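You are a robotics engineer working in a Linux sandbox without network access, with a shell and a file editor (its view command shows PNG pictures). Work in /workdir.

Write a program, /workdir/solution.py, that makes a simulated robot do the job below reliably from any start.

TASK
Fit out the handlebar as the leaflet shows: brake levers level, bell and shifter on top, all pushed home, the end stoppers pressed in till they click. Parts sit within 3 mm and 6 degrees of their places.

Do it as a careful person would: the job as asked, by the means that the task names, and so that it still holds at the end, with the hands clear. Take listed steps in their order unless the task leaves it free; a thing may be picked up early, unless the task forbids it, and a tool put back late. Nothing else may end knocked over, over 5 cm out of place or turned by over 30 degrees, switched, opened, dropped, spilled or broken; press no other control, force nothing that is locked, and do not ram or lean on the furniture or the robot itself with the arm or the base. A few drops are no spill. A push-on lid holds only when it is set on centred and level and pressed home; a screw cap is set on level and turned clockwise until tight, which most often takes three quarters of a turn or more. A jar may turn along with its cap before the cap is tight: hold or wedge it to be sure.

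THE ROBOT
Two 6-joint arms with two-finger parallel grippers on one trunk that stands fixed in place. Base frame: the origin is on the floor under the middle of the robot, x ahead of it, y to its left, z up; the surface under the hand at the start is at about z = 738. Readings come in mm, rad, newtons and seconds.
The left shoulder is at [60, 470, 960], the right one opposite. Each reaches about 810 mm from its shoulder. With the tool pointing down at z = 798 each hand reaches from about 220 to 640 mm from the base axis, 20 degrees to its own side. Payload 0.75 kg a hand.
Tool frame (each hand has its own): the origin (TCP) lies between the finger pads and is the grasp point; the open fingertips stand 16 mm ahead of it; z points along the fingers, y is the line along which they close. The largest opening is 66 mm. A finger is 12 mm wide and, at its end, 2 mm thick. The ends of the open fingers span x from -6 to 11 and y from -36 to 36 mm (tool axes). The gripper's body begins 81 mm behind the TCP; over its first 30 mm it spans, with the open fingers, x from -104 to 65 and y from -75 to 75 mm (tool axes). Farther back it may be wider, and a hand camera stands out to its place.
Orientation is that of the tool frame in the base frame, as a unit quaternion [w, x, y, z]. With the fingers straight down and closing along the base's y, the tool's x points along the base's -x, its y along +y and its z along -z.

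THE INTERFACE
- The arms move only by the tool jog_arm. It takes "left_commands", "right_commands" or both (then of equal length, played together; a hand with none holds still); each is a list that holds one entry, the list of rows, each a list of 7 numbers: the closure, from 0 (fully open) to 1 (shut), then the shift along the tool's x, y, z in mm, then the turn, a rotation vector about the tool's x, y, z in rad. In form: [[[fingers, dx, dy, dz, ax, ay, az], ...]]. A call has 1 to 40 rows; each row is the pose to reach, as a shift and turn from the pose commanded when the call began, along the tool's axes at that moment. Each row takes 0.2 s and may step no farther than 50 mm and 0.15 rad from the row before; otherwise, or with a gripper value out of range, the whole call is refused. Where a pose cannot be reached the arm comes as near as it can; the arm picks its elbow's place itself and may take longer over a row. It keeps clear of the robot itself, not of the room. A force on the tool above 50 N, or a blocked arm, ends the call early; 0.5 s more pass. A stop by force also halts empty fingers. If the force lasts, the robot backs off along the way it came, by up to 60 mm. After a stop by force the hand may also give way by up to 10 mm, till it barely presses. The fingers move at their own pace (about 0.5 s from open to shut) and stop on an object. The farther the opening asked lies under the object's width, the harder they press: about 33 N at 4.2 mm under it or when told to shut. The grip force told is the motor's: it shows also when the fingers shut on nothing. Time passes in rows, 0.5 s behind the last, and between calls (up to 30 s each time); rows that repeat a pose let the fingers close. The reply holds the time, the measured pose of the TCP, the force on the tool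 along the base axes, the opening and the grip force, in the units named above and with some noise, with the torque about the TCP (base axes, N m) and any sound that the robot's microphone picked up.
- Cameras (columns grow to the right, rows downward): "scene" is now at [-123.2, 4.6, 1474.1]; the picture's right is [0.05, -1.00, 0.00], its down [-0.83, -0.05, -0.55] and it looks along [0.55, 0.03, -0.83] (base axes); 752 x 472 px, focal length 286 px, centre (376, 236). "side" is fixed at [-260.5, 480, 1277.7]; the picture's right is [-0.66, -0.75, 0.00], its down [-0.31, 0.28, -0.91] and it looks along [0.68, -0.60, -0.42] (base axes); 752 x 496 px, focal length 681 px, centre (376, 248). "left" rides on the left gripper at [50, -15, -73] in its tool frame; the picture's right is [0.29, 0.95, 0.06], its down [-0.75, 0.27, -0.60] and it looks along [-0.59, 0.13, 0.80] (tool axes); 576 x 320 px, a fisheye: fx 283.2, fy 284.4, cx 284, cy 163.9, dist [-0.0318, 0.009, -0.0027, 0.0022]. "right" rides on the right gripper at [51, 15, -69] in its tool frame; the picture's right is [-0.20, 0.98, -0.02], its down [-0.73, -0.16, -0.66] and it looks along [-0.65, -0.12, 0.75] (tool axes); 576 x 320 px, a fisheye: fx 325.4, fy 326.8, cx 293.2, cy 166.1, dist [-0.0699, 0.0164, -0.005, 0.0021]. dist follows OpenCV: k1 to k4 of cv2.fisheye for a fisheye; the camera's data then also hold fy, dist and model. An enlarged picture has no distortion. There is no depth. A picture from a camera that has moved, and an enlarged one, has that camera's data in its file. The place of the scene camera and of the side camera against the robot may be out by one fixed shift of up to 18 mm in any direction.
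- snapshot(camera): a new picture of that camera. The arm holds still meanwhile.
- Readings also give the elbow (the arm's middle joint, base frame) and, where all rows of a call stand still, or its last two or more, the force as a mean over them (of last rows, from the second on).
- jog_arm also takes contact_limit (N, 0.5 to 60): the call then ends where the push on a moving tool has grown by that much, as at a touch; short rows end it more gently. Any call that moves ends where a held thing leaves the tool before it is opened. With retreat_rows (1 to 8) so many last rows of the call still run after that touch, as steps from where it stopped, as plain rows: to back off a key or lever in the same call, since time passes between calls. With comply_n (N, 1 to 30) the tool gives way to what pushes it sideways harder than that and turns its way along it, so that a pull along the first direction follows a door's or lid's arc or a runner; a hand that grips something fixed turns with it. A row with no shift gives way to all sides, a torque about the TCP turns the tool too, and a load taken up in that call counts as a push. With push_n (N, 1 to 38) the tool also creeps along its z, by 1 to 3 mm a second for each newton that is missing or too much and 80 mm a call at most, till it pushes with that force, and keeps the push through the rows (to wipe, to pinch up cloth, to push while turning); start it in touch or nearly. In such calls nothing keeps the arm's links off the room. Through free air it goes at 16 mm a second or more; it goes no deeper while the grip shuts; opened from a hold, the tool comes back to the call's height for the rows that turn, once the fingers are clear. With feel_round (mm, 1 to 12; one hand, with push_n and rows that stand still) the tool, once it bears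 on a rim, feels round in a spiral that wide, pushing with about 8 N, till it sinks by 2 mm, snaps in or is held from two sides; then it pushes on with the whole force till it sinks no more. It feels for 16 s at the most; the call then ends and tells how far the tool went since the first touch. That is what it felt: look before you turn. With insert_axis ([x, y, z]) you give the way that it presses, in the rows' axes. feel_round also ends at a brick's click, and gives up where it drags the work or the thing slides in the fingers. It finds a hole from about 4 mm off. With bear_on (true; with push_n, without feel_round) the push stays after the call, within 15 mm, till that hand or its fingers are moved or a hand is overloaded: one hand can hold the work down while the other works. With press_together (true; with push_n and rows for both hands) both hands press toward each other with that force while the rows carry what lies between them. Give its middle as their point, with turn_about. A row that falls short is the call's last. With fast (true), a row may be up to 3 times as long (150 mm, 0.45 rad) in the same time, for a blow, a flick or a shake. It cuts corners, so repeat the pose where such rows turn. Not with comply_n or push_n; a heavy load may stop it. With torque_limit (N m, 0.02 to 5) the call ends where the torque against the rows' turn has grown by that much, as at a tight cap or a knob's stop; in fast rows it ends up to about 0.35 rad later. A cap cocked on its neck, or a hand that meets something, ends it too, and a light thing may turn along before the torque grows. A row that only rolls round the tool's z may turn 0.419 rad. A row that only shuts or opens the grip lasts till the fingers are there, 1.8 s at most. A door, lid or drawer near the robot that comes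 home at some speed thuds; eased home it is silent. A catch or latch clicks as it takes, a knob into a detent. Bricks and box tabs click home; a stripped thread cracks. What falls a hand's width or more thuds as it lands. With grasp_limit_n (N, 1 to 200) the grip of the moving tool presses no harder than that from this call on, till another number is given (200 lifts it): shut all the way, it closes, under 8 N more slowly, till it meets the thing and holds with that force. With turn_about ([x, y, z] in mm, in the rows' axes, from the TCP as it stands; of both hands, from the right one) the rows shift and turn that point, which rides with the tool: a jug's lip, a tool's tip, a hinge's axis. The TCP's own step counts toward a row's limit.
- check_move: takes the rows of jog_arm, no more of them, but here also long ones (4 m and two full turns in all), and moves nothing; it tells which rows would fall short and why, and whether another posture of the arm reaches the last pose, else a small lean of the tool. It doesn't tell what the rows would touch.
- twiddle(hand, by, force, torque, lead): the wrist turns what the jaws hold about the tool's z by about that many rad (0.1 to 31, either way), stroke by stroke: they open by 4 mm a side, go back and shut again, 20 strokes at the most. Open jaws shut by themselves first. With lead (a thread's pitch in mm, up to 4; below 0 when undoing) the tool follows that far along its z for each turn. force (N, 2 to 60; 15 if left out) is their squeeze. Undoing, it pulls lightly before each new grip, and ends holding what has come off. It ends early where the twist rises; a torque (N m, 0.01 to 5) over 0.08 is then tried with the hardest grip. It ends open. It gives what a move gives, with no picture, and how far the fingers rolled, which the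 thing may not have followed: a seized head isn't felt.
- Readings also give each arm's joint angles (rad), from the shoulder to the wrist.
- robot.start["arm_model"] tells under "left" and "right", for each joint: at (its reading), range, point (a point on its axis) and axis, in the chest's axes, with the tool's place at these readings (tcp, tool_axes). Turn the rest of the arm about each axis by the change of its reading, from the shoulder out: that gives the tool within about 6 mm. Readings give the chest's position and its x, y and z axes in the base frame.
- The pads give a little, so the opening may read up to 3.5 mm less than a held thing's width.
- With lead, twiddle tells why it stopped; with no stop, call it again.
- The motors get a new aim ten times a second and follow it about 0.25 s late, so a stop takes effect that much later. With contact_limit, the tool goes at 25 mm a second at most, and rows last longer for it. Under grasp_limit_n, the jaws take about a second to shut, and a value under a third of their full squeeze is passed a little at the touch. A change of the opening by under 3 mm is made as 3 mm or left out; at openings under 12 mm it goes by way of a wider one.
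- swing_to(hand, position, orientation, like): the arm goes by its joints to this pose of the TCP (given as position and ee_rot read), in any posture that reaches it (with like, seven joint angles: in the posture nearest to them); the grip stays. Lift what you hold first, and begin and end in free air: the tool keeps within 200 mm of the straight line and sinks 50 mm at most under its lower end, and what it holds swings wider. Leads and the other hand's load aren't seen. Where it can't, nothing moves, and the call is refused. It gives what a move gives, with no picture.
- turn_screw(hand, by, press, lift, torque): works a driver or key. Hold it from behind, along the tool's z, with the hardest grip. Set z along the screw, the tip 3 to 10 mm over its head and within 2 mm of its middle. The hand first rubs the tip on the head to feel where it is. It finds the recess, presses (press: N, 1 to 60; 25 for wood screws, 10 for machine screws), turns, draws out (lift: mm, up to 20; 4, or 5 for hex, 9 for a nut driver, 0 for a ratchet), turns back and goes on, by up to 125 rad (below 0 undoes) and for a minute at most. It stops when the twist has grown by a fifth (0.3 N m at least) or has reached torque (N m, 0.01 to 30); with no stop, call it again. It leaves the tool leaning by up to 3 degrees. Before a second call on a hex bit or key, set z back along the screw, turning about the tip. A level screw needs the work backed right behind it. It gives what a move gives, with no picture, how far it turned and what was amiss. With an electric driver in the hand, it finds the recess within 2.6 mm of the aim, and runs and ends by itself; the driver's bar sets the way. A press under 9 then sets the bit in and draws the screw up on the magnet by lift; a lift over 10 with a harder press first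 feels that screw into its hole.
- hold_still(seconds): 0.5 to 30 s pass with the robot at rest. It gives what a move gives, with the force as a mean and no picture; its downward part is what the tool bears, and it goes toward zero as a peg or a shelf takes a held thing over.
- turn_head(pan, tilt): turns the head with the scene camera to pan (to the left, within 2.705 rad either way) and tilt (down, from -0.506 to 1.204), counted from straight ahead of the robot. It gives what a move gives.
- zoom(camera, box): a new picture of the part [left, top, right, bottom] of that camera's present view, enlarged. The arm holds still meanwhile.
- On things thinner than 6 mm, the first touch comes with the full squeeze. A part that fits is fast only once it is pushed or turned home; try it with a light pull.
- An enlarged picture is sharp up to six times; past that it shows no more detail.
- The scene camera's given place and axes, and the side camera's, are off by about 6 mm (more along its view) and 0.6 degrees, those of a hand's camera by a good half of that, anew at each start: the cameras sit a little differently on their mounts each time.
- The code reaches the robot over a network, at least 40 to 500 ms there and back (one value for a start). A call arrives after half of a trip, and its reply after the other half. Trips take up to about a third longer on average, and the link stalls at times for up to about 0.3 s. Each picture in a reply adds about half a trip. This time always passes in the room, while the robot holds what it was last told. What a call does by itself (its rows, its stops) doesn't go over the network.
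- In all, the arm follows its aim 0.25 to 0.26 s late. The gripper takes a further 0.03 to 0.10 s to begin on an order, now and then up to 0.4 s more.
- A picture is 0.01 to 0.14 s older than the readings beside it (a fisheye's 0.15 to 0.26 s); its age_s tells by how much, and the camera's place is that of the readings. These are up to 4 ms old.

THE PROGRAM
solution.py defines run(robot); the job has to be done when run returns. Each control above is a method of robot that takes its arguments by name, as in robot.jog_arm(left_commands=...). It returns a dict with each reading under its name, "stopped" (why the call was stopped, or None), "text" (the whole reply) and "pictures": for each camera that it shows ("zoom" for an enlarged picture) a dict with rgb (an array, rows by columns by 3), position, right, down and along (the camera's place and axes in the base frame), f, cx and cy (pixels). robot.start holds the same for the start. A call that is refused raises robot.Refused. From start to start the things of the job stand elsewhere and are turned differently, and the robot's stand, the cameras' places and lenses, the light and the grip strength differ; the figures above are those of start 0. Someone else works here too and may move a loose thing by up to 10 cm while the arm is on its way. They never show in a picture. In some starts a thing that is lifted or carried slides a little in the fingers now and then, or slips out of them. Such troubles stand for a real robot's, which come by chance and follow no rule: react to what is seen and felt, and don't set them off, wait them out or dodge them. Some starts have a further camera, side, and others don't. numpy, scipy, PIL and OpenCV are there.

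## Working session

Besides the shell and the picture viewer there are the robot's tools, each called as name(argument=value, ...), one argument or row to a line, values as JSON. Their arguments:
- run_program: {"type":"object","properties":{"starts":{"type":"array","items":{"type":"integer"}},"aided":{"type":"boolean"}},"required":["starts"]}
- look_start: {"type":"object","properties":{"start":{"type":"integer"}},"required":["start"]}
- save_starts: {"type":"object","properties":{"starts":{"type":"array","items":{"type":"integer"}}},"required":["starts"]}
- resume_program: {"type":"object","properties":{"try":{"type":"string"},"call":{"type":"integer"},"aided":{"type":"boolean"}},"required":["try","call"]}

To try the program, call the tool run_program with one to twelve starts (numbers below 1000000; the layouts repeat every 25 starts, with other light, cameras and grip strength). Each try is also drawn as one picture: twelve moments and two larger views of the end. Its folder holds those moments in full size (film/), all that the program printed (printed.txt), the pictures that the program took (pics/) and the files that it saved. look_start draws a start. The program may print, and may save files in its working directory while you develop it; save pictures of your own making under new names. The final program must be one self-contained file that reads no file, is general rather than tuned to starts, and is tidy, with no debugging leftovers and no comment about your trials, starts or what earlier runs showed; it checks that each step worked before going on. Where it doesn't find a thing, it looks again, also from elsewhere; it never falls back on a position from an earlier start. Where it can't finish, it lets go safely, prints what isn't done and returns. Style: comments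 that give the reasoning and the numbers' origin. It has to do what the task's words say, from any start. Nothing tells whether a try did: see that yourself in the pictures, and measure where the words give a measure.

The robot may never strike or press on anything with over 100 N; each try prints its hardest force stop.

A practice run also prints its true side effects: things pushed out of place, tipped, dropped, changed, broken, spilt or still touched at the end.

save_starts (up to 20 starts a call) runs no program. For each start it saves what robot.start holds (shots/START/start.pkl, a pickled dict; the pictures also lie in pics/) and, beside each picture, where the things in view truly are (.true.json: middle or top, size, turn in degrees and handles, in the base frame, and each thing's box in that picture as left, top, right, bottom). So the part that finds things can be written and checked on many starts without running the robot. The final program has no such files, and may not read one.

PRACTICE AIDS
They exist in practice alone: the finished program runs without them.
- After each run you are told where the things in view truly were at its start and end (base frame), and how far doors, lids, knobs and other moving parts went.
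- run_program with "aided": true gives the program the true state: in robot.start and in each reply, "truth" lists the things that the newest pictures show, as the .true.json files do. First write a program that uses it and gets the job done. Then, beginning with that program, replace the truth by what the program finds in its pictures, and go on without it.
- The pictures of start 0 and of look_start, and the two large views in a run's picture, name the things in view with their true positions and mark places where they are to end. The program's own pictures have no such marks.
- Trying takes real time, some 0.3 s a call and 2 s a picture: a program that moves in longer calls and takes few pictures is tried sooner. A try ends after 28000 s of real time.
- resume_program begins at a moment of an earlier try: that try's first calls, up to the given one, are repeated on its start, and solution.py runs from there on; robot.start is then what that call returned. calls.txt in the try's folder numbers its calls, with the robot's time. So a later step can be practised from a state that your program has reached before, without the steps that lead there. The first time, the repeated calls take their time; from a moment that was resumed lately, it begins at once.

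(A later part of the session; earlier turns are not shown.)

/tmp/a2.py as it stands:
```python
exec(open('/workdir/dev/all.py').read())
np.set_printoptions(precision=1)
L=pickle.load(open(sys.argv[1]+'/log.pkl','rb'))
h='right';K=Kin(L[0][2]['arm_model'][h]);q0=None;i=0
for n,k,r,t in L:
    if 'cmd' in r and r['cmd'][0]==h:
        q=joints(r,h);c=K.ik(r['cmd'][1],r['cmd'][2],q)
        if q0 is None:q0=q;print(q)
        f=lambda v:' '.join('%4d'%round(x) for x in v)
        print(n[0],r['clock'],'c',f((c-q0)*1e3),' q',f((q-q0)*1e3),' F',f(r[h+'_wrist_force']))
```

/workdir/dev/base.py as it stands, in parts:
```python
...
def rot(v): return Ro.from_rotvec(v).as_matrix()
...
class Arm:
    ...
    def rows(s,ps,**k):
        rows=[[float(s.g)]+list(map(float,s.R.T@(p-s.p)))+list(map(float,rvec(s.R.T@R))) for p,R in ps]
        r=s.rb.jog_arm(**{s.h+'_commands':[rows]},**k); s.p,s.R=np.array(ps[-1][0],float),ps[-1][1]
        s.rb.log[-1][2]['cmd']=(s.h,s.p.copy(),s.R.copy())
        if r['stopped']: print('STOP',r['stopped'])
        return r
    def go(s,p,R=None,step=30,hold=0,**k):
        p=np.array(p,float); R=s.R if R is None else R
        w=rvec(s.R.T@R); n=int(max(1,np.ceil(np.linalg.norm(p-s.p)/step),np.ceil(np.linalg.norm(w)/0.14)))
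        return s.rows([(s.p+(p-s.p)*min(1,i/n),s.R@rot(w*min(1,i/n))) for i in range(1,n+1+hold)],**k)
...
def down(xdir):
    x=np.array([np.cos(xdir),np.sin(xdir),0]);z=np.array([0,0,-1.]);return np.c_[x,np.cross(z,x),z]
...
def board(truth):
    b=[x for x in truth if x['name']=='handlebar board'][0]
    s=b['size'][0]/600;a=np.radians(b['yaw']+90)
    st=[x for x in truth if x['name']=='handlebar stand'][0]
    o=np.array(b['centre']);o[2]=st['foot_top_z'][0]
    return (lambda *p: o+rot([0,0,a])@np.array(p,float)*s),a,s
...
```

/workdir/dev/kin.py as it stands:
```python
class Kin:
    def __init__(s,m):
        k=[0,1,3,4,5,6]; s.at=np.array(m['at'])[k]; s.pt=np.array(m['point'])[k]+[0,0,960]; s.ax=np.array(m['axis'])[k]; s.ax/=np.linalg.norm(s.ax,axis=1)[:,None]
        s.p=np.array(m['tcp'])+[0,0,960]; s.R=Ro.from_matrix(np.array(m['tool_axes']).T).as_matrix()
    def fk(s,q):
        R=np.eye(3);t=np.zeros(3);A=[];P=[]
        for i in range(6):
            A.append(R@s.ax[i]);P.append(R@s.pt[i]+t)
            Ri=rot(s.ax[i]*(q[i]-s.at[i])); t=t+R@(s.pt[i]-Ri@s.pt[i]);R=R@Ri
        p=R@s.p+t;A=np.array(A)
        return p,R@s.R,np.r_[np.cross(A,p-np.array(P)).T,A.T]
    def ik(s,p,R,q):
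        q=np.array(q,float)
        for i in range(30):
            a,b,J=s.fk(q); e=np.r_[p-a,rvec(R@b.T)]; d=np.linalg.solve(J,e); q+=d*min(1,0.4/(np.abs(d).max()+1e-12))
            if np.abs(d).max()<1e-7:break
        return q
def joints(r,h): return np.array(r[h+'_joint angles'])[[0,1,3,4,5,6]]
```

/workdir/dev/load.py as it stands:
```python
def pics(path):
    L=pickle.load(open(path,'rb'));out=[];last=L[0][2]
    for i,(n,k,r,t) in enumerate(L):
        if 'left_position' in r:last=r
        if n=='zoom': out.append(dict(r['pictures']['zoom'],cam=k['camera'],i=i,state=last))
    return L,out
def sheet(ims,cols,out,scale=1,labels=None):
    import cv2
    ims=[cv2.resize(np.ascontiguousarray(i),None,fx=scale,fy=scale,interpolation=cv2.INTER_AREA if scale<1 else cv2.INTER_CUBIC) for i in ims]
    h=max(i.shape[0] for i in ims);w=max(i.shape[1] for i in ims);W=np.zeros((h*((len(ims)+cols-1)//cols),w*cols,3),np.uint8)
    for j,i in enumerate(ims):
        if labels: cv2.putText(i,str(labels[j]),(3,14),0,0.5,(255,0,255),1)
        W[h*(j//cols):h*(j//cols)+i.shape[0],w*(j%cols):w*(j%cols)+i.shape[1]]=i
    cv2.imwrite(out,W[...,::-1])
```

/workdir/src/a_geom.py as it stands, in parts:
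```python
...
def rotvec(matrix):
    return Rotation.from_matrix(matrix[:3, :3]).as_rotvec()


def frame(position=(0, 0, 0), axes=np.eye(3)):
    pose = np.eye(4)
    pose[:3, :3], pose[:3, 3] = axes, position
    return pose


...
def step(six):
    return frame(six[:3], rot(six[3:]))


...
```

View /workdir/v/c9left.png

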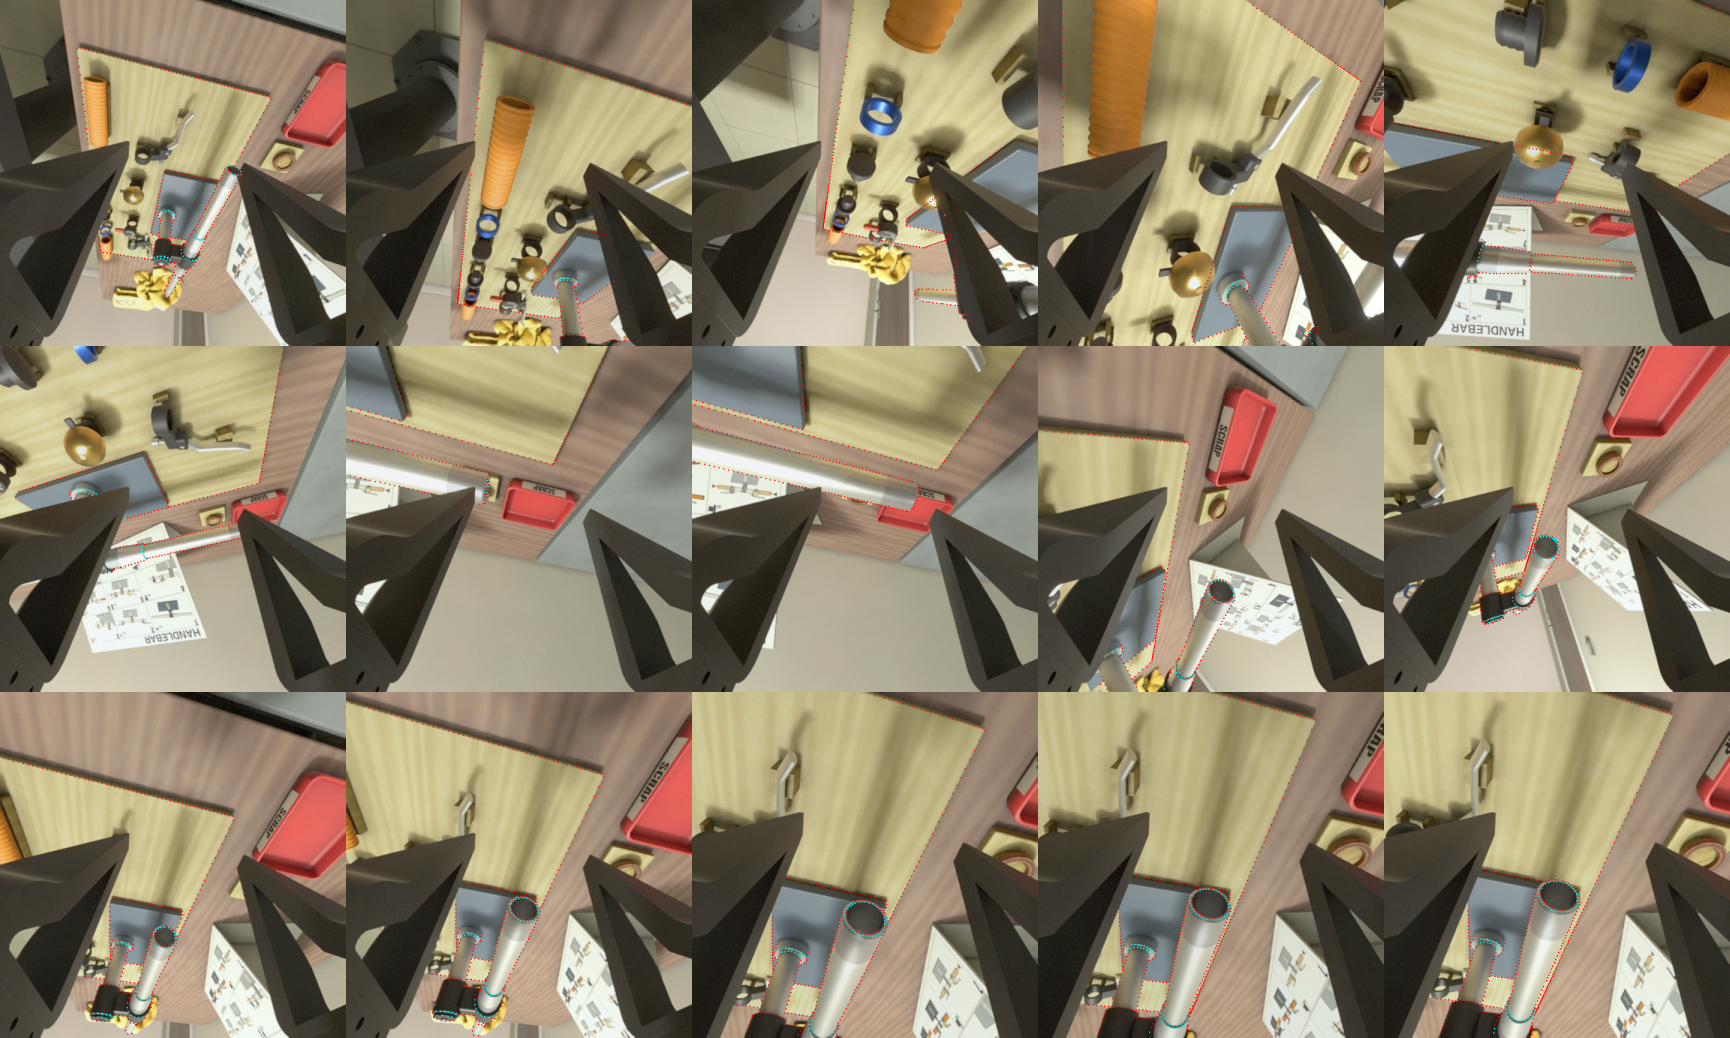

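```bash
cd /workdir && cat > /tmp/a4.py <<'E'
exec(open('/workdir/dev/all.py').read())
np.set_printoptions(precision=1)
out=pickle.load(open('/tmp/cal.pkl','rb'))
f1=lambda v:' '.join('%5.1f'%x for x in v)
for (st,h),o in out.items():
    K=Kin(o['model']);res=[r for r in o['res'] if r['score']>.6]
    if (st,h)==(4,'left'):res=res[:12]
    for r in res:
        r['J']=K.fk(r['q'])[2]
        J=r['J'];Tt=r['Tt']
        # gravity torque of a mass 130 behind the tcp
        r['g']=-(J[:3]+np.cross(J[3:].T,Tt[:3,:3]@[0,0,-130]).T)[2]/100
    def model(x,r):
        dq=x[:6]+x[6:12]*r['g']
        a=frame(*K.fk(r['q']+dq)[:2])@inv(frame(*K.fk(r['q'])[:2]))@r['Tt']
        cam=a@r['Tc']@step(x[12:18])
        T=inv(cam)@o['Tb']@step(x[18:24]);T[:3,3]/=o['s']*(1+x[24]);return T,a
    sg=np.r_[[.03]*6,[1e-5,.01,.02,.03,.03,1e-5],[3]*3,[.007]*3,[3]*3,1e-3,1e-3,.01,.01]
    def err(x,r):
        T,a=model(x,r);s=o['s']*(1+x[24]);M=r['pose'].copy();M[:3,3]*=s
        t=o['Tb']@step(x[18:24])@inv(M)@inv(r['Tc']@step(x[12:18]))
        return np.r_[t[:3,3]-a[:3,3],rotvec(t[:3,:3]@a[:3,:3].T)]
    F=lambda x:np.r_[x/sg,np.concatenate([err(x,r)/np.r_[[.7]*3,[.004]*3]*(1 if r['tag']=='cal' else .3) for r in res])]
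    x=least_squares(F,np.zeros(25),x_scale=sg,loss='soft_l1').x
    print(st,h,'off',x[:6]*1e3,'sag',x[6:12]*1e3,'cam',x[12:15],x[15:18]*1e3,'kit',x[18:21],x[21:]*1e3)
    for r in res:
        e=err(x,r)
        if st==9 or r['tag']=='cal':print('   ',r['tag'][0],f1(e[:3]),'|',f1(e[3:]*1e3),'|',f1(np.linalg.solve(r['J'],e)*1e3),'|',f1(r['g'][1:5]),'|',f1(r['F']))
E
python /tmp/a4.py
```

```text
9 left off [-27.5  -8.7  -0.   76.3   3.  -19.6] sag [-0.   0.3  3.5  7.6 -7.1  0. ] cam [ 0.9 -0.5 -3.5] [-0.4  9.4  6.8] kit [-0.7 -0.9  0.8] [-0.   0.5  5.9 -7.1]
    c  -0.9   0.3   0.2 |  -0.0  -0.1   0.2 |  -0.0  -3.2   3.9   0.0  -0.7   0.2 |   4.2   3.0   0.0  -0.0 | -10.5   4.5  -3.8
    c   0.3  -1.1   0.2 |   2.3   0.9   0.9 |   2.9   3.0  -5.2  -1.7   4.3   4.8 |   3.4   2.3   0.0  -0.0 |   4.1  -2.4   3.2
    c  -0.1   0.6  -0.3 |   5.4  -3.1   0.1 |   2.1  -0.5   0.5 -11.0  -0.5   9.8 |   3.9   2.4  -0.1   0.1 |  -7.3   7.2   2.8
    c   0.1   0.6  -0.5 |  -0.2  -1.5  -0.1 |  -0.6  -0.6   3.4  -2.5  -3.2   2.5 |   4.2   2.4   0.3  -0.2 |  -6.3   9.7   1.3
    c  -0.1  -0.4  -0.1 |   1.3  -3.3  -2.0 |   1.8   0.8   0.2  -4.5  -0.5   2.5 |   4.6   2.7   0.2   0.0 |  -1.6   4.4  -2.4
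    c  -0.3   0.0   0.6 |  -1.8  -3.0  -0.4 |   1.1  -3.1   2.9  -2.2  -2.4   2.7 |   4.0   3.0   0.2   0.1 |   8.4 -10.6  -1.5
    c   0.3  -0.2  -0.6 |   0.5   2.7   0.9 |  -0.2   3.2  -3.4   1.6   2.8  -0.7 |   4.4   2.9   0.1   0.2 |  -9.8   4.9   0.7
    c   0.2   0.6  -0.3 |  -0.8   1.1   0.0 |  -1.9  -0.2   1.2   2.1  -1.2  -2.5 |   4.7   3.0   0.2   0.2 | -11.7   8.4  -1.6
    c  -0.3  -0.3   0.6 |   0.1   1.4   5.2 |   2.6  -0.8  -2.4  14.8   5.1  -9.6 |   3.9   2.5   0.2  -0.2 |   8.4  -6.4  -5.1
    c   0.2   0.1  -0.4 |  -0.3  -0.7   0.1 |  -0.5   0.8   0.5   1.9  -1.7  -2.4 |   4.3   2.8  -0.1   0.3 | -10.8   1.9   0.3
    c   0.4  -0.2   0.1 |  -2.7  -0.1  -1.1 |  -0.9   0.7  -1.6   2.8   0.1  -2.9 |   4.8   2.8  -0.0  -0.0 | -13.0   5.0  -1.2
    c  -0.1  -0.3   0.2 |  -0.5   0.0  -0.5 |   0.5  -0.3  -0.3   0.5   0.5  -0.2 |   5.0   2.8  -0.0  -0.0 | -14.5   6.4  -0.7
    f  -0.1  -0.1   0.4 |  -1.7   0.6  -1.0 |  -0.4  -0.8  -0.0   1.8   0.8  -2.0 |   5.0   2.8  -0.0  -0.0 |  15.9  -4.9  -0.2
    f   0.2  -0.0   0.4 |  -1.3   0.4  -0.5 |  -0.6   0.1  -1.6   1.4   1.4  -1.6 |   5.0   2.9  -0.0   0.0 |  -1.3   0.8  -7.0
    f   0.0   0.0  -0.1 |  -1.7   0.2   0.1 |  -0.7  -0.1   0.7   1.8  -0.9  -1.2 |   5.0   2.9  -0.0  -0.0 |  10.6  -3.3  -2.2
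    f   0.1  -0.1  -0.1 |  -1.3   0.2  -0.5 |  -0.5   0.3  -0.2   1.3  -0.4  -1.4 |   5.0   2.9  -0.0  -0.0 |  16.7  -6.5  -0.6
    f   0.1  -0.0   0.2 |  -1.2  -0.4  -0.6 |  -0.4  -0.5   0.3   1.0  -0.6  -1.4 |   5.0   2.9  -0.0   0.0 | -12.0   4.9  -0.3
    f  -0.0   0.1   0.2 |  -0.8   0.6  -0.4 |  -0.6  -0.2  -0.3   1.0   0.7  -1.4 |   5.0   2.9   0.0   0.0 |  -0.5   0.2   0.9
    f   0.2  -0.0   0.3 |  -1.3  -0.0  -0.6 |  -0.6   0.0  -1.2   1.2   0.7  -1.5 |   5.0   2.9  -0.0  -0.0 |  12.0  -4.6  -2.4
    f   0.0   0.2   0.0 |  -0.7  -0.1  -0.3 |  -0.7  -0.5   0.7   0.7  -0.6  -1.2 |   5.0   2.9   0.0   0.0 |  -6.7   3.2   1.1
    f   0.2  -0.1   0.2 |  -1.3  -0.1  -0.8 |  -0.4  -0.0  -0.7   1.2   0.2  -1.6 |   5.0   2.9  -0.0  -0.0 |  12.9  -6.0  -3.1
    f  -0.0   0.0   0.3 |  -1.0   0.1  -1.6 |  -0.4  -0.8   0.2   1.1   0.2  -2.3 |   5.0   2.9   0.0   0.0 |  -9.8   4.0   1.3
    f   0.2  -0.1   0.1 |  -0.9  -0.0  -0.5 |  -0.2   0.3  -0.9   0.9   0.2  -0.9 |   5.0   2.9   0.0   0.0 | -11.2   4.0   0.2
    f   0.1  -0.2   0.1 |  -1.4   0.5  -0.3 |  -0.3   0.4  -1.1   1.6   0.6  -1.1 |   5.0   2.9  -0.0  -0.0 |   8.9  -2.8  -3.7
    f   0.1  -0.0   0.3 |  -1.3   0.2  -0.5 |  -0.5  -0.2  -0.5   1.3   0.5  -1.4 |   5.0   2.9   0.0  -0.0 |   7.8  -3.1  -3.6
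    f   0.0  -0.1   0.3 |  -1.1  -0.2  -0.5 |  -0.2  -0.5  -0.2   1.0   0.1  -0.9 |   5.0   2.9  -0.0   0.0 | -15.2   5.4  -2.0
9 right off [ -2.3  -5.7  -8.4  11.8  -3.7 -16.8] sag [ 0.   0.4  4.2  4.  -3.3  0. ] cam [-3.7 -2.2 -3.5] [-0.4  2.1  1.1] kit [0.3 1.1 0.3] [-0.2 -0.1 -3.  -3.1]
    c  -0.1   0.1   0.3 |   0.8  -1.1  -1.8 |   0.1  -1.3   1.2   0.3  -1.2   1.8 |   4.8   3.0   0.0  -0.0 | -14.1  -7.2  -5.0
    c  -0.1   0.3   0.9 |  -2.8   1.9   0.1 |   1.4   0.0  -3.8  -1.3   6.9   2.1 |   3.9   2.4   0.0  -0.0 |   8.4   5.7  -2.0
    c  -0.1  -0.1  -0.4 |  -1.8   0.5  -0.9 |   0.4   0.7  -0.2  -2.0   0.4   2.8 |   4.3   2.5  -0.1   0.1 |  -5.9  -7.9   2.7
    c   0.0   0.4   0.1 |   0.1   0.4  -0.5 |   0.2   0.8  -2.2   1.0   1.4  -0.6 |   4.6   2.5   0.3  -0.1 |  -6.1 -10.2   1.4
    c  -0.1  -0.1   0.3 |  -0.0   1.4   3.7 |  -0.8  -1.4   0.9   2.4  -0.9  -5.7 |   4.8   2.8   0.2   0.1 |  -0.2  -0.9  -3.8
    c  -0.1  -0.4  -0.1 |   2.4  -3.5   0.4 |   0.1  -3.1   6.0  -2.9  -6.5   3.2 |   4.3   3.0   0.2   0.1 |   8.3  10.1  -1.9
    c  -0.8   0.7   0.3 |  -2.1  -0.1  -0.3 |   2.9  -0.9   0.5  -3.4   2.2   4.1 |   4.9   3.1   0.1   0.2 | -11.9  -6.1  -0.5
    c   0.8  -0.9  -0.4 |   1.7   0.9   1.7 |  -3.4   0.4   0.6   3.8  -2.7  -5.9 |   5.2   3.1   0.1   0.2 | -11.5  -9.0  -1.3
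    c   0.2   0.2  -0.3 |  -0.4   0.2  -1.7 |   0.7   1.6  -1.7   1.5   2.0  -0.1 |   4.5   2.7   0.2  -0.1 |   9.6   7.1  -5.0
    c   0.5  -0.0  -0.5 |   1.6  -0.9   1.9 |  -1.3   2.1  -1.0   5.1  -1.0  -6.9 |   4.9   3.0  -0.1   0.3 | -12.6  -3.3  -0.1
    c  -0.0   0.1  -0.0 |   1.0  -0.8   0.3 |  -0.1  -0.8   1.6   0.7  -1.9  -0.5 |   5.4   2.9   0.0  -0.0 | -16.1  -6.3  -1.5
    c  -0.2  -0.1   0.0 |   0.1  -0.4  -0.4 |   0.1  -1.7   3.0  -0.1  -1.7   0.5 |   5.5   3.0   0.0  -0.0 | -18.0  -8.7  -1.9
    f  -0.1  -0.3   0.0 |   1.0  -0.3  -0.7 |  -0.8  -1.7   3.0   0.8  -2.0  -0.1 |   5.5   3.0   0.0   0.0 |  10.9   5.7  -2.6
    f   0.1  -0.2   0.1 |   0.3  -0.5  -0.4 |  -0.4  -0.9   1.5   0.1  -1.2  -0.0 |   5.6   3.0  -0.0   0.0 |  -0.3   0.1  -5.9
    f  -0.0  -0.2   0.0 |   0.5  -0.7   0.3 |  -0.3  -1.2   2.2   0.2  -1.8  -0.6 |   5.5   3.0  -0.0   0.0 | -10.6  -5.3  -1.0
    f  -0.0  -0.3   0.1 |   0.8  -0.2  -0.4 |  -0.7  -1.3   2.3   0.7  -1.5  -0.4 |   5.6   3.0   0.0  -0.0 |  20.3   9.8   0.6
    f   0.0  -0.3  -0.0 |   0.9  -0.8  -0.4 |  -0.8  -1.7   3.1   0.6  -2.5  -0.4 |   5.6   3.0  -0.0   0.0 |  18.7   8.4   1.9
    f  -0.2  -0.2   0.1 |   0.6  -0.5  -0.6 |  -0.4  -2.2   3.6   0.4  -2.2   0.2 |   5.6   3.0  -0.0  -0.0 |   3.8   2.4  -3.0
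    f   0.3  -0.1  -0.1 |   0.9  -0.7  -0.5 |  -0.5   0.1   0.2   0.5  -1.3  -0.0 |   5.5   3.0   0.0  -0.0 |  21.4   9.4  -0.4
    f   0.1  -0.1  -0.2 |   1.0  -0.4  -0.6 |  -0.5  -0.6   1.7   0.7  -1.8  -0.1 |   5.6   3.0   0.0  -0.0 |   8.2   3.1  -3.4
    f  -0.1  -0.1   0.0 |   0.7  -0.6  -0.8 |  -0.2  -1.5   2.6   0.4  -2.0   0.5 |   5.6   3.0  -0.0   0.0 |   2.8   1.8   2.6
    f  -0.0  -0.1   0.0 |   1.0  -0.5  -0.5 |  -0.3  -1.2   2.3   0.7  -1.9   0.1 |   5.6   3.0  -0.0   0.0 |  21.6   9.6   0.2
    f   0.2  -0.3   0.0 |   0.6  -0.4  -0.6 |  -0.7  -0.4   0.7   0.4  -0.9  -0.2 |   5.6   3.0   0.0   0.0 |  15.9   7.3  -1.4
    f  -0.0  -0.1  -0.2 |   0.9  -0.3  -0.3 |  -0.4  -0.9   2.4   0.7  -2.1  -0.1 |   5.5   3.0   0.0   0.0 |  -1.7   0.0  -6.1
    f   0.5   0.2   0.6 |   1.8  -3.1  -0.5 |  -0.1  -1.5   0.6   0.4  -2.7   0.4 |   5.6   3.0  -0.0  -0.0 |  -2.2  -0.9   2.1
    f  -0.3  -0.3  -0.1 |  -0.5   1.5  -0.5 |  -0.4  -0.3   0.7   0.2   1.1   0.1 |   5.6   3.0   0.0  -0.0 |  21.9   9.4   0.9
4 left off [-6.4 -0.8 -6.2 29.4 -9.  59.2] sag [-0.  -0.6  1.5  8.2  0.5 -0. ] cam [1.2 3.  1.8] [ 2.8  0.2 -2.1] kit [1.6 0.  1.3] [-0.3  0.1 -8.7 -5.5]
    c  -0.2  -0.0   0.9 |   0.1  -4.2  -0.4 |   0.5  -3.9   1.7  -0.8  -2.0   0.3 |   3.5   2.9   0.0  -0.0 |  -1.0  -0.7   2.9
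    c   0.4   0.0   0.2 |   0.3   0.5   1.8 |  -0.6   0.7  -1.7  -0.1   1.5   1.2 |   2.6   2.1   0.0  -0.0 |   2.2  -0.5   5.7
    c  -0.0  -0.5   0.1 |   1.4   3.5   0.9 |   0.8   1.6  -3.4  -3.3   4.5   6.0 |   2.9   2.0  -0.1   0.1 |  -6.2   5.5   2.6
    c  -0.3  -0.1  -0.1 |  -0.1  -0.5   1.3 |   1.1   0.3   0.1   0.1   0.5   2.4 |   3.2   1.9   0.2  -0.2 |  -5.2   7.3   1.7
    c  -0.4  -0.2  -0.1 |   4.8   1.9   0.4 |   1.8   2.3  -3.7   2.5   6.6  -2.4 |   3.5   2.3   0.2  -0.0 |   1.1   0.2  -5.0
    c   0.0   1.1  -1.0 |  -4.3  -5.4  -3.4 |  -3.2  -5.0  10.3  -3.4 -13.3  -0.2 |   3.0   2.9   0.2   0.1 |   6.5  -7.1  -1.5
    c  -0.2  -0.5   0.2 |   1.3  -0.7   2.1 |   2.9  -0.2  -0.2  -5.1   1.5   8.2 |   3.6   2.8   0.1   0.2 |  -9.4   1.6   0.4
    c   0.9   0.8  -0.4 |  -2.2  -0.2  -0.9 |  -4.2   1.4  -0.3   4.3  -3.8  -6.8 |   3.9   2.8   0.1   0.2 |  -9.5   4.7  -0.3
    c   0.5  -0.5  -0.1 |  -3.1  -0.1   2.9 |   1.4   1.8  -2.5   4.5   0.2   0.7 |   3.2   2.2   0.1  -0.4 |   7.0  -2.9  -2.1
    c  -0.5   0.3  -0.4 |   5.2   1.8  -0.9 |   1.4   0.2   0.5  34.2   3.3 -36.9 |   3.3   2.3   0.0  -0.2 |  -1.7  -2.6  -2.0
    c   0.3  -0.3   0.3 |   1.5   0.7  -4.7 |  -0.4  -0.2  -1.7  29.3  -2.5 -34.2 |   3.3   2.3   0.0  -0.1 |   0.2   0.8  -1.0
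    c  -0.4   0.5   0.2 |   1.4  -0.3   0.6 |  -0.2  -1.7   1.6  -0.0   1.3  -0.6 |   3.4   2.4   0.1  -0.0 |  -8.3   5.1   2.1
4 right off [ -0.8   7.2 -13.7  -4.4  19.7  44.5] sag [-0.  -1.1  4.8  1.1 -2.1 -0. ] cam [-3.8  0.9 -2.6] [-5.1 -1.7  1.5] kit [-0.9  0.3 -1.2] [ 0.5  0.3 -9.7 -2.2]
    c   0.1   0.5   0.1 |   0.2  -1.2  -1.0 |   0.9   0.8  -1.8  -0.6  -0.2   1.9 |   5.1   3.0  -0.0  -0.0 | -15.5 -12.9  -4.8
    c  -0.1   0.3   0.2 |  -0.3  -0.5  -0.2 |   1.0   0.0  -0.9  -0.6   0.8   1.5 |   4.5   2.5  -0.0  -0.0 |   7.8   7.5  -1.2
    c  -0.3   0.1  -0.4 |  -2.9  -2.0   0.4 |   1.9   1.0  -1.0  -5.2   0.5   4.4 |   5.0   2.8  -0.1   0.1 |  -5.1  -8.3   3.1
    c   0.5   0.2   0.2 |   1.2  -0.1   0.4 |  -0.8   0.2  -1.2   0.2  -0.8  -1.0 |   5.3   2.7   0.3  -0.1 |  -6.9 -16.9   1.3
    c  -0.7  -0.2  -0.7 |  -7.0  -0.2  -0.8 |   2.0   4.2  -5.7  -1.8   8.7  -0.2 |   5.7   3.0   0.3   0.1 |  -2.2  -5.9   1.9
    c   0.4  -1.2  -0.6 |   6.1  -4.3   1.8 |  -1.6  -7.6  16.1  -3.3 -15.9   3.6 |   5.1   3.0   0.2   0.1 |   9.1  16.3  -0.8
    c  -0.1   0.6   0.2 |  -1.4   0.5  -0.1 |   1.1   1.9  -4.1  -0.3   3.8   0.2 |   5.3   3.1   0.2   0.2 | -11.0  -9.5  -0.2
    c   0.4  -0.0   0.2 |   1.8   0.2   2.0 |  -1.2  -0.5   0.2   2.2  -1.9  -3.2 |   5.7   3.2   0.2   0.2 | -14.9 -16.7  -3.0
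    c   0.2   0.2  -0.6 |   0.7   0.2  -1.4 |   0.2   2.0  -1.6  -0.1   0.6   1.8 |   4.9   2.7   0.3  -0.1 |   9.4  11.9  -7.0
    c   0.0  -1.5   0.4 |  -0.4  -2.1  -0.3 |  -2.0  -3.9   5.7   0.1  -3.2  -2.6 |   5.1   3.0  -0.1   0.3 | -12.5  -7.4   1.3
    c   0.2   0.3   0.2 |  -0.1   1.5   0.0 |   0.1   3.1  -6.6   0.7   4.8  -0.0 |   5.6   3.0  -0.0  -0.0 | -19.2 -12.0  -1.0
    c  -0.4   0.1   0.0 |   0.8   3.4  -0.0 |  -0.3   1.6  -3.2   2.7   3.8  -0.3 |   5.9   3.0  -0.0  -0.0 | -20.8 -16.5  -1.6
18 left off [  8.2  -4.6  -3.5  -2.4 -25.5  48.8] sag [-0.   0.5  1.7  2.9  1.6 -0. ] cam [ 0.9 -1.1  1.8] [2.3 5.1 0.8] kit [ 2.3 -2.1 -0. ] [ 0.1 -0.2 -1.2 -6.5]
    c   0.3  -0.1   0.1 |   1.2  -0.3   0.8 |   0.9   0.8  -1.6  -1.2   0.7   2.0 |   3.7   2.9   0.0  -0.0 | -10.9   0.7  -3.5
    c   0.3  -0.5   0.2 |   0.8   1.6   0.3 |   1.1   1.6  -3.2  -0.1   3.3   1.4 |   2.9   2.2   0.0   0.0 |   2.9  -0.1   5.6
    c  -0.2  -1.2  -0.3 |   1.1  -1.3   0.3 |   4.3   1.6  -1.3  -3.5  -2.5   6.8 |   3.4   2.2  -0.1   0.1 |  -6.2   5.4   2.0
    c  -0.2   0.1   0.1 |  -1.1   1.4  -0.3 |  -0.7  -1.2   0.6   1.9  -0.6  -2.4 |   3.7   2.1   0.3  -0.2 |  -6.3   8.4   1.3
    c  -0.2   0.7   0.3 |  -4.0   1.0  -2.9 |  -2.3  -4.5   5.3   2.5  -6.0  -4.7 |   4.0   2.5   0.2  -0.0 |  -0.2   2.1  -6.2
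    c  -0.1   0.2   0.1 |  -2.6  -0.7   0.2 |  -1.2  -2.0   2.0   1.2  -2.7  -0.4 |   3.4   2.9   0.2   0.1 |   8.4  -8.9  -0.7
    c   0.6  -0.1  -0.9 |   2.4   1.7   2.0 |   1.2   4.6  -3.3  -3.7   2.1   4.9 |   3.9   2.8   0.1   0.2 | -10.2   2.4   1.1
    c  -0.0  -0.2  -0.1 |   1.1  -0.3   1.1 |   1.1   0.6  -0.2  -2.4   0.7   3.5 |   4.2   2.9   0.1   0.2 | -10.7   6.0  -1.1
    c  -0.1   0.0  -0.1 |   0.6  -1.4  -0.4 |   0.3   0.3   1.4  -6.5   1.4   6.3 |   3.4   2.3   0.2  -0.3 |   9.5  -5.3  -5.7
    c  -0.0   0.1  -0.1 |  -0.8   0.1  -1.4 |  -1.4   0.0   0.4   9.3  -2.0 -10.9 |   3.6   2.5   0.0   0.3 |  -1.2   1.4  -4.6
    c   0.0   0.1   0.2 |   1.4  -0.4  -0.5 |   0.4  -0.4   0.2  -1.7   0.2   0.7 |   4.0   2.7   0.1   0.1 | -11.7   1.8  -1.0
    c  -0.2   0.1   0.1 |  -0.8  -0.6  -0.1 |  -0.4  -1.4   1.7   0.5  -1.3  -0.5 |   4.3   2.7   0.1   0.0 | -10.8   3.8  -1.1
18 right off [ -7.4   2.   -7.7  18.5   4.6 -75.3] sag [ 0.  -0.8  3.4  3.1 -8.4  0. ] cam [ 1.1  3.8 -1.3] [ 4.   1.4 -1.3] kit [ 0.1 -0.3  0.1] [ 0.2  0.2  3.1 -2.6]
    c  -0.1   0.1   0.1 |  -0.5  -0.5   0.6 |   0.5   0.1  -0.6  -0.7   0.4  -0.3 |   5.6   2.8   0.0  -0.0 | -12.6  -9.1  -4.4
    c  -0.2   0.2   0.3 |  -0.9  -0.8  -1.1 |   1.1  -0.4  -0.4  -1.3   0.8   2.8 |   4.7   2.6  -0.0  -0.0 |  11.7  10.2  -3.1
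    c   0.4  -0.1  -0.1 |  -1.5  -0.1  -1.0 |  -0.2   0.9  -1.8  -1.9   1.4   2.2 |   5.0   2.8  -0.2   0.1 |  -6.8  -8.5   2.6
    c   0.0  -0.1  -0.2 |  -0.8   0.2   0.1 |  -0.1   0.3   0.1  -0.2   0.2  -0.2 |   5.3   2.8   0.3  -0.0 |  -8.2 -16.1   1.3
    c   0.1   0.1  -0.1 |  -1.1  -1.1   1.2 |   0.3   1.0  -1.3  -1.4   0.6  -0.7 |   5.6   3.0   0.2   0.1 |   8.9  15.3  -1.8
    c  -0.4   0.0  -0.1 |   0.8  -2.6   0.7 |   1.3  -2.2   4.7  -2.7  -4.1   2.7 |   5.1   3.1   0.2   0.2 |   9.3  14.6  -1.3
    c   0.8  -0.6  -0.5 |   3.9   1.5   2.3 |  -3.4   0.1   1.4   6.2  -3.9  -6.2 |   5.7   3.2   0.1   0.2 | -15.7 -12.3  -2.5
    c  -0.5   0.2   0.3 |  -0.7   0.4  -1.5 |   1.1  -0.4  -0.4  -1.1   2.1   2.3 |   6.0   3.2   0.1   0.2 | -20.0 -18.0  -3.9
    c   0.0   0.1  -0.2 |  -0.1  -1.0  -0.6 |   0.4   0.6   0.1  -4.1   0.3   4.5 |   5.2   3.0   0.2   0.1 |  10.7  11.0  -5.4
    c  -0.0  -0.0   0.3 |   0.3   0.5   0.2 |  -0.2  -0.1  -0.8   0.5   1.4  -0.3 |   5.6   3.2  -0.1   0.3 | -16.9  -7.8  -0.2
    c  -0.0   0.1   0.1 |  -0.1   0.4   0.1 |   0.2   8.4 -17.2   0.1   9.2   0.6 |   6.0   3.0  -0.0   0.1 |  -6.8  -4.5   1.3
    c   0.0  -0.2  -0.0 |   0.2   0.6   0.3 |  -0.4   2.2  -4.4   0.6   2.6  -0.5 |   6.0   3.0  -0.0   0.1 |  -4.1  -2.0   1.4
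```

```bash
cd /workdir && cat > dev/e4.py <<'E'
np.set_printoptions(suppress=True,linewidth=200,precision=1)
def main(rb):
    B,a,s=board(rb.start['truth']);s*=600/620
    Bk=lambda *p:B(*(np.array(p)*600/620))
    A=Arm(rb,'right');sg=-1
    K=Kin(rb.start['arm_model'][A.h])
    def swing(A,p,Rm):
        q=Ro.from_matrix(Rm).as_quat()
        r=rb.swing_to(hand=A.h,position=list(map(float,p)),orientation=[float(q[3])]+list(map(float,q[:3])));A.p=np.array(p);A.R=Rm;r['cmd']=(A.h,A.p.copy(),A.R.copy())
    swing(A,[580,-470,940],down(sg*np.pi/2))
    for i in range(12): A.go(A.p+[.001,0,0])
    for i in range(25): A.go(A.p+[.06,0,0])
    for i in range(20): A.go(A.p+[.2,0,0])
    for i in range(14): A.go(A.p+[0,(-1)**i*.7,0])
    for i in range(14): A.go(A.p+[0,(-1)**i*3,0])
    for i in range(14): A.go(A.p+[0,(-1)**i*3,0],hold=3)
E
cat dev/base.py dev/kin.py dev/e4.py > solution.py; sed -i "s/' F',f(r\[h+'_wrist_force'\]))/' F',f(r[h+'_wrist_force']),pose(r,h)[0]-r['cmd'][1])/" /tmp/a2.py
```

```text
(no output)
```

run_program(
  starts=[9],
  aided=true,
)

```text
start 9: the program ran to its end; ended at 93 s after 100 calls; force stops 0; side effects: none; picture: runs/009_start9/film.png
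truly, at the start (base frame, mm): grip collar middle [327.0, 131.0, 784.0], turned 4.0 degrees; handlebar grip middle [320.0, 234.0, 784.0], turned -176.0 degrees; grip collar middle [343.0, -105.0, 784.0], turned 4.0 degrees; handlebar grip middle [350.0, -209.0, 784.0], turned -176.0 degrees; brake lever middle [431.0, 219.0, 788.0], turned 8.0 degrees; bicycle bell middle [400.0, 86.0, 790.0], turned 4.0 degrees; bar end stopper middle [332.0, 57.0, 784.0], turned 4.0 degrees; brake lever middle [458.0, -178.0, 788.0], turned 0.0 degrees; thumb shifter middle [402.0, -52.0, 785.0], turned 4.0 degrees; bar end stopper middle [338.0, -32.0, 784.0], turned 4.0 degrees; handlebar board middle [453.0, 21.0, 762.0], turned -86.0 degrees; handlebar stand middle [527.0, 26.0, 833.0], turned -86.0 degrees
truly, at the end (base frame, mm): grip collar middle [327.0, 131.0, 784.0], turned 4.0 degrees; handlebar grip middle [320.0, 234.0, 784.0], turned -176.0 degrees; grip collar middle [343.0, -105.0, 784.0], turned 4.0 degrees; handlebar grip middle [350.0, -209.0, 784.0], turned -176.0 degrees; brake lever middle [431.0, 219.0, 788.0], turned 8.0 degrees; bicycle bell middle [400.0, 86.0, 790.0], turned 4.0 degrees; bar end stopper middle [332.0, 57.0, 784.0], turned 4.0 degrees; brake lever middle [458.0, -178.0, 788.0], turned 0.0 degrees; thumb shifter middle [402.0, -52.0, 785.0], turned 4.0 degrees; bar end stopper middle [338.0, -32.0, 784.0], turned 4.0 degrees; yellow cycling jersey middle [586.0, -475.0, 781.0], its own corners (two of the hem, then the upper outer ends) [[615.0, -533.0, 748.0], [565.0, -486.0, 748.0], [590.0, -369.0, 748.0], [624.0, -448.0, 747.0]], the middle of its top edge [607.0, -458.0, 823.0], 17% lying open; folded yellow jersey middle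 [515.0, -734.0, 777.0], turned -85.0 degrees; folded yellow jersey middle [524.0, -729.0, 757.0], turned -87.0 degrees; handlebar stand middle [527.0, 26.0, 833.0], turned -86.0 degrees; handlebar board middle [453.0, 21.0, 762.0], turned -86.0 degrees
```

```bash
cd /workdir && python /tmp/a2.py $(ls -d runs/* | tail -1) | cut -c8-26,40-200 | tr -s ' '
```

```text
0.6 1.1 -0. 1.5 
 -3 -3 -4 q 0 0 0 0 0 0 F 2 1 5 [-1.3 1.7 -2.4]
 -3 -3 -4 q 0 3 0 0 0 -7 F -4 1 2 [-1.4 1.4 -4.4]
 -3 -3 -4 q 0 3 0 0 0 -7 F -5 1 2 [-1.4 1.4 -4.4]
 -3 -3 -4 q 0 3 0 0 0 -7 F -4 1 3 [-1.4 1.4 -4.4]
 -3 -3 -4 q 0 3 0 0 0 -7 F -4 1 2 [-1.4 1.4 -4.4]
 -3 -3 -4 q 0 3 0 0 0 -7 F -4 1 2 [-1.4 1.4 -4.4]
 -3 -3 -4 q 0 3 0 0 0 -7 F -4 0 2 [-1.4 1.4 -4.4]
 -3 -3 -4 q 0 3 0 0 0 -7 F -4 0 2 [-1.4 1.4 -4.4]
 -3 -3 -4 q 0 3 0 0 0 -7 F -4 0 2 [-1.4 1.4 -4.4]
c -3 -3 -4 q 0 3 0 0 0 -7 F -4 1 3 [-1.4 1.4 -4.4]
c -3 -3 -4 q 0 3 0 0 0 -7 F -4 0 2 [-1.4 1.4 -4.4]
c -3 -3 -4 q 0 3 0 0 0 -7 F -5 0 2 [-1.4 1.4 -4.5]
c -3 -3 -4 q 0 3 0 0 0 -7 F -4 1 3 [-1.4 1.4 -4.5]
c -3 -3 -4 q 0 3 0 0 0 -7 F -4 0 3 [-1.5 1.4 -4.5]
c -3 -3 -5 q 0 3 0 0 0 -7 F -4 1 2 [-1.5 1.4 -4.5]
c -3 -2 -5 q 0 3 0 0 0 -7 F -6 0 2 [-1.6 1.4 -4.8]
c -3 -2 -5 q 0 3 0 0 0 -7 F -4 0 2 [-1.7 1.3 -4.8]
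c -3 -2 -6 q 0 3 0 0 0 -7 F -5 1 2 [-1.7 1.3 -4.8]
c -3 -2 -6 q 0 3 0 0 0 -7 F -5 0 2 [-1.8 1.3 -4.8]
c -3 -1 -7 q 0 3 0 0 0 -7 F -8 0 2 [-1.8 1.3 -4.8]
c -3 -1 -7 q 0 3 0 0 0 -7 F -8 0 1 [-1.9 1.3 -4.8]
c -3 -1 -8 q 0 3 0 0 0 -7 F -8 1 1 [-2. 1.3 -4.8]
c -3 -1 -8 q 0 9 0 0 0 -7 F -17 1 -3 [-1.8 1.4 -6.7]
c -3 0 -9 q 0 9 0 0 0 -7 F -17 0 -3 [-1.9 1.4 -6.7]
c -3 0 -9 q 0 9 0 0 0 -7 F -17 1 -2 [-1.9 1.4 -6.7]
c -3 0 -9 q 0 9 0 0 0 -7 F -17 1 -3 [-2. 1.4 -6.7]
c -3 0 -10 q 0 9 0 0 0 -7 F -17 1 -3 [-2.1 1.4 -6.7]
c -3 1 -10 q 0 9 0 0 0 -7 F -17 -1 -2 [-2.1 1.4 -6.7]
c -3 1 -11 q 0 9 0 0 0 -7 F -17 0 -3 [-2.2 1.4 -6.7]
c -3 1 -11 q 0 9 0 0 0 -7 F -18 1 -3 [-2.2 1.4 -6.7]
c -3 1 -12 q 0 9 0 0 0 -7 F -17 0 -3 [-2.3 1.4 -6.7]
c -3 2 -12 q 0 9 0 0 0 -7 F -17 0 -2 [-2.4 1.4 -6.7]
c -3 2 -13 q 0 9 0 0 0 -7 F -17 0 -3 [-2.4 1.4 -6.7]
c -3 2 -13 q 0 12 -5 0 0 -7 F -16 1 -3 [-1.5 1.2 -7.6]
c -3 2 -14 q 0 12 -5 0 0 -7 F -17 0 -4 [-1.6 1.2 -7.6]
c -3 3 -14 q 0 12 -5 0 0 -7 F -17 0 -2 [-1.7 1.2 -7.6]
c -3 3 -14 q 0 12 -5 0 0 -7 F -16 0 -3 [-1.8 1.2 -7.6]
c -3 3 -15 q 0 12 -5 0 0 -7 F -16 0 -4 [-1.8 1.2 -7.6]
c -3 4 -16 q 0 12 -5 0 0 -7 F -16 -1 -2 [-2. 1.2 -7.6]
c -3 5 -18 q 0 12 -5 0 0 -7 F -17 0 -3 [-2.1 1.2 -7.6]
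c -3 6 -19 q 0 17 -14 0 1 -7 F -17 0 -2 [-1.1 1.3 -7.7]
c -3 7 -21 q 0 17 -14 0 1 -7 F -18 0 -2 [-1.3 1.3 -7.7]
c -3 8 -22 q 0 17 -14 0 1 -7 F -17 0 -4 [-1.5 1.3 -7.7]
c -3 8 -24 q 0 17 -14 0 1 -7 F -17 0 -4 [-1.7 1.3 -7.7]
c -3 9 -25 q 0 19 -18 0 3 -7 F -17 1 -2 [-1.5 1.3 -7.5]
c -3 10 -27 q 0 21 -21 0 5 -7 F -17 0 -3 [-1.2 1.2 -7.2]
c -3 11 -29 q 0 21 -21 0 5 -7 F -18 0 -4 [-1.4 1.2 -7.2]
c -3 12 -30 q 0 21 -25 0 7 -7 F -17 1 -3 [-1.2 1.2 -6.9]
c -3 13 -32 q 0 23 -25 0 7 -7 F -17 0 -2 [-1.3 1.2 -6.9]
c -3 14 -33 q 0 23 -25 0 7 -7 F -17 0 -3 [-1.5 1.2 -6.9]
c -3 15 -35 q 0 23 -28 0 10 -7 F -18 0 -3 [-1.2 1.2 -6.5]
c -3 15 -36 q 0 24 -28 0 10 -7 F -18 0 -3 [-1.4 1.2 -6.5]
c -3 16 -38 q 0 24 -28 0 10 -7 F -17 0 -3 [-1.6 1.2 -6.5]
c -3 17 -39 q 0 24 -28 0 10 -7 F -18 0 -4 [-1.8 1.2 -6.5]
c -3 18 -41 q 0 26 -33 0 12 -7 F -17 0 -3 [-1.6 1.2 -6.2]
c -3 19 -42 q 0 28 -33 0 12 -7 F -17 0 -2 [-1.7 1.2 -6.9]
c -3 20 -44 q 0 28 -35 0 12 -7 F -17 0 -2 [-1.6 1.2 -6.8]
c -3 21 -46 q 0 28 -35 0 12 -7 F -19 0 -3 [-1.8 1.2 -6.7]
c -1 21 -46 q 0 30 -38 0 15 -7 F -18 0 -4 [-1.5 0.5 -6.6]
c -3 21 -46 q 0 30 -38 0 15 -7 F -19 2 -3 [-1.5 1.2 -6.6]
c -1 21 -46 q 0 30 -38 0 15 -7 F -18 1 -3 [-1.5 0.5 -6.6]
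c -3 21 -46 q 0 30 -38 0 15 -7 F -18 0 -4 [-1.5 1.2 -6.6]
c -1 21 -46 q 0 30 -42 0 17 -7 F -17 -1 -4 [-1.3 0.5 -6.4]
c -3 21 -46 q 0 31 -42 0 17 -7 F -16 0 -3 [-1.3 1.2 -7. ]
c -1 21 -46 q 0 33 -44 0 17 -7 F -18 0 -4 [-1.1 0.5 -6.8]
c -3 21 -46 q 0 33 -45 0 17 -7 F -18 -1 -4 [-0.9 1.2 -6.7]
c -1 21 -46 q 0 33 -45 0 19 -7 F -9 0 0 [-0.8 0.5 -6.7]
c -3 21 -46 q 0 33 -45 0 19 -7 F -7 1 0 [-0.8 1.2 -6.7]
c -1 21 -46 q 0 33 -45 0 19 -7 F -10 1 -1 [-0.8 0.5 -6.7]
c -3 21 -46 q 0 33 -45 0 19 -7 F -7 0 0 [-0.8 1.2 -6.7]
c -1 21 -46 q 0 33 -45 0 19 -7 F -9 1 -1 [-0.8 0.5 -6.7]
c -3 21 -46 q 0 33 -45 0 19 -7 F -9 -1 0 [-0.8 1.2 -6.7]
c 3 21 -46 q 2 33 -45 0 19 -7 F -12 -2 -2 [-0.8 -1.3 -6.6]
c -3 21 -46 q 0 33 -45 0 19 -7 F -6 1 0 [-0.8 1.4 -6.6]
c 3 21 -46 q 2 33 -45 0 19 -7 F -11 0 -1 [-0.8 -1.3 -6.6]
c -3 21 -46 q 0 33 -45 0 19 -7 F -8 0 0 [-0.8 1.5 -6.6]
c 3 21 -46 q 0 33 -45 0 19 -7 F -10 0 -1 [-0.8 -1.5 -6.6]
c -3 21 -46 q 0 33 -45 0 19 -7 F -7 1 -1 [-0.8 1.5 -6.6]
c 3 21 -46 q 0 33 -45 0 19 -7 F -11 0 -1 [-0.8 -1.5 -6.6]
c -3 21 -46 q 0 33 -45 0 19 -7 F -8 0 -1 [-0.8 1.5 -6.6]
c 3 21 -46 q 0 33 -45 0 19 -7 F -10 0 -1 [-0.8 -1.5 -6.6]
c -3 21 -46 q 0 33 -45 0 19 -7 F -4 1 0 [-0.8 1.5 -6.6]
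c 3 21 -46 q 0 33 -45 0 19 -7 F -7 0 1 [-0.8 -1.5 -6.6]
c -3 21 -46 q 0 33 -45 0 19 -7 F -4 0 2 [-0.8 1.5 -6.6]
c 3 21 -46 q 0 33 -45 0 19 -7 F -6 -1 2 [-0.8 -1.5 -6.6]
c -3 21 -46 q 0 33 -45 0 19 -7 F -7 0 0 [-0.8 1.5 -6.6]
c 3 21 -46 q 2 33 -45 0 19 -7 F -12 -1 -1 [-0.8 -0.8 -6.6]
c -3 21 -46 q 2 33 -45 0 19 -7 F -6 0 1 [-0.8 1.7 -6.6]
c 3 21 -46 q 2 33 -45 0 19 -7 F -10 0 -1 [-0.8 -1.3 -6.6]
c -3 21 -46 q 2 33 -45 0 19 -7 F -8 0 0 [-0.8 1.7 -6.6]
c 3 21 -46 q 2 33 -45 0 19 -7 F -10 -1 -1 [-0.8 -1.3 -6.6]
c -3 21 -46 q 2 33 -45 0 19 -7 F -8 0 0 [-0.8 1.7 -6.6]
c 3 21 -46 q 2 33 -45 0 19 -7 F -11 0 -1 [-0.8 -1.3 -6.6]
c -3 21 -46 q 2 33 -45 0 19 -7 F -7 -1 0 [-0.8 1.7 -6.6]
c 3 21 -46 q 2 33 -45 0 19 -7 F -11 0 -1 [-0.8 -1.3 -6.6]
c -3 21 -46 q 2 33 -45 0 19 -7 F -8 0 0 [-0.8 1.7 -6.6]
c 3 21 -46 q 2 33 -45 0 19 -7 F -10 0 -1 [-0.8 -1.3 -6.6]
c -3 21 -46 q 0 33 -45 0 19 -7 F -6 1 0 [-0.8 1.2 -6.6]
c 3 21 -46 q 2 33 -45 0 19 -7 F -12 -1 -2 [-0.8 -1.1 -6.6]
c -3 21 -46 q 0 33 -45 0 19 -7 F -6 1 0 [-0.8 1.4 -6.6]
```

```bash
cd /workdir && cat > dev/e4.py <<'E'
np.set_printoptions(suppress=True,linewidth=200,precision=1)
def main(rb):
    A=Arm(rb,'right');sg=-1
    K=Kin(rb.start['arm_model'][A.h])
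    def swing(A,p,Rm):
        q=Ro.from_matrix(Rm).as_quat()
        r=rb.swing_to(hand=A.h,position=list(map(float,p)),orientation=[float(q[3])]+list(map(float,q[:3])));A.p=np.array(p);A.R=Rm;r['cmd']=(A.h,A.p.copy(),A.R.copy())
    swing(A,[560,-470,940],down(sg*np.pi/2))
    for i in range(10): A.go(A.p+[2,0,0],hold=1)
    for i in range(10): A.go(A.p+[2,0,0],step=.5,hold=1)
    A.go(A.p+[-50,0,0])
    for i in range(10):
        p=A.p+[2,0,0];A.rows([(p+[0,y,0],A.R) for y in (0,2,0,2,0,2,0)])
    for i in range(10):
        p=A.p+[2,0,0];A.rows([(p,A.R@rot([0,0,y*.02])) for y in (0,2,0,2,0,2,0)])
    A.go(A.p+[-50,0,0])
    for i in range(10): A.go(A.p+[2,0,0],hold=8)
    for i in range(10): A.go(A.p+[2,0,0],hold=1,contact_limit=40)
    A.go(A.p+[-50,0,0])
    for i in range(10): swing(A,A.p+[2,0,0],A.R)
    print(rb.check_move(right_commands=[[[0,0,5,0,0,0,0],[0,0,400,0,0,0,0],[0,0,-400,0,0,0,0]]])['text'])
E
cat dev/base.py dev/kin.py dev/e4.py > solution.py; sed -i "s/' q',f((q-q0)\*1e3)/' q',f((c-q)*1e3)/" /tmp/a2.py
```

```text
(no output)
```

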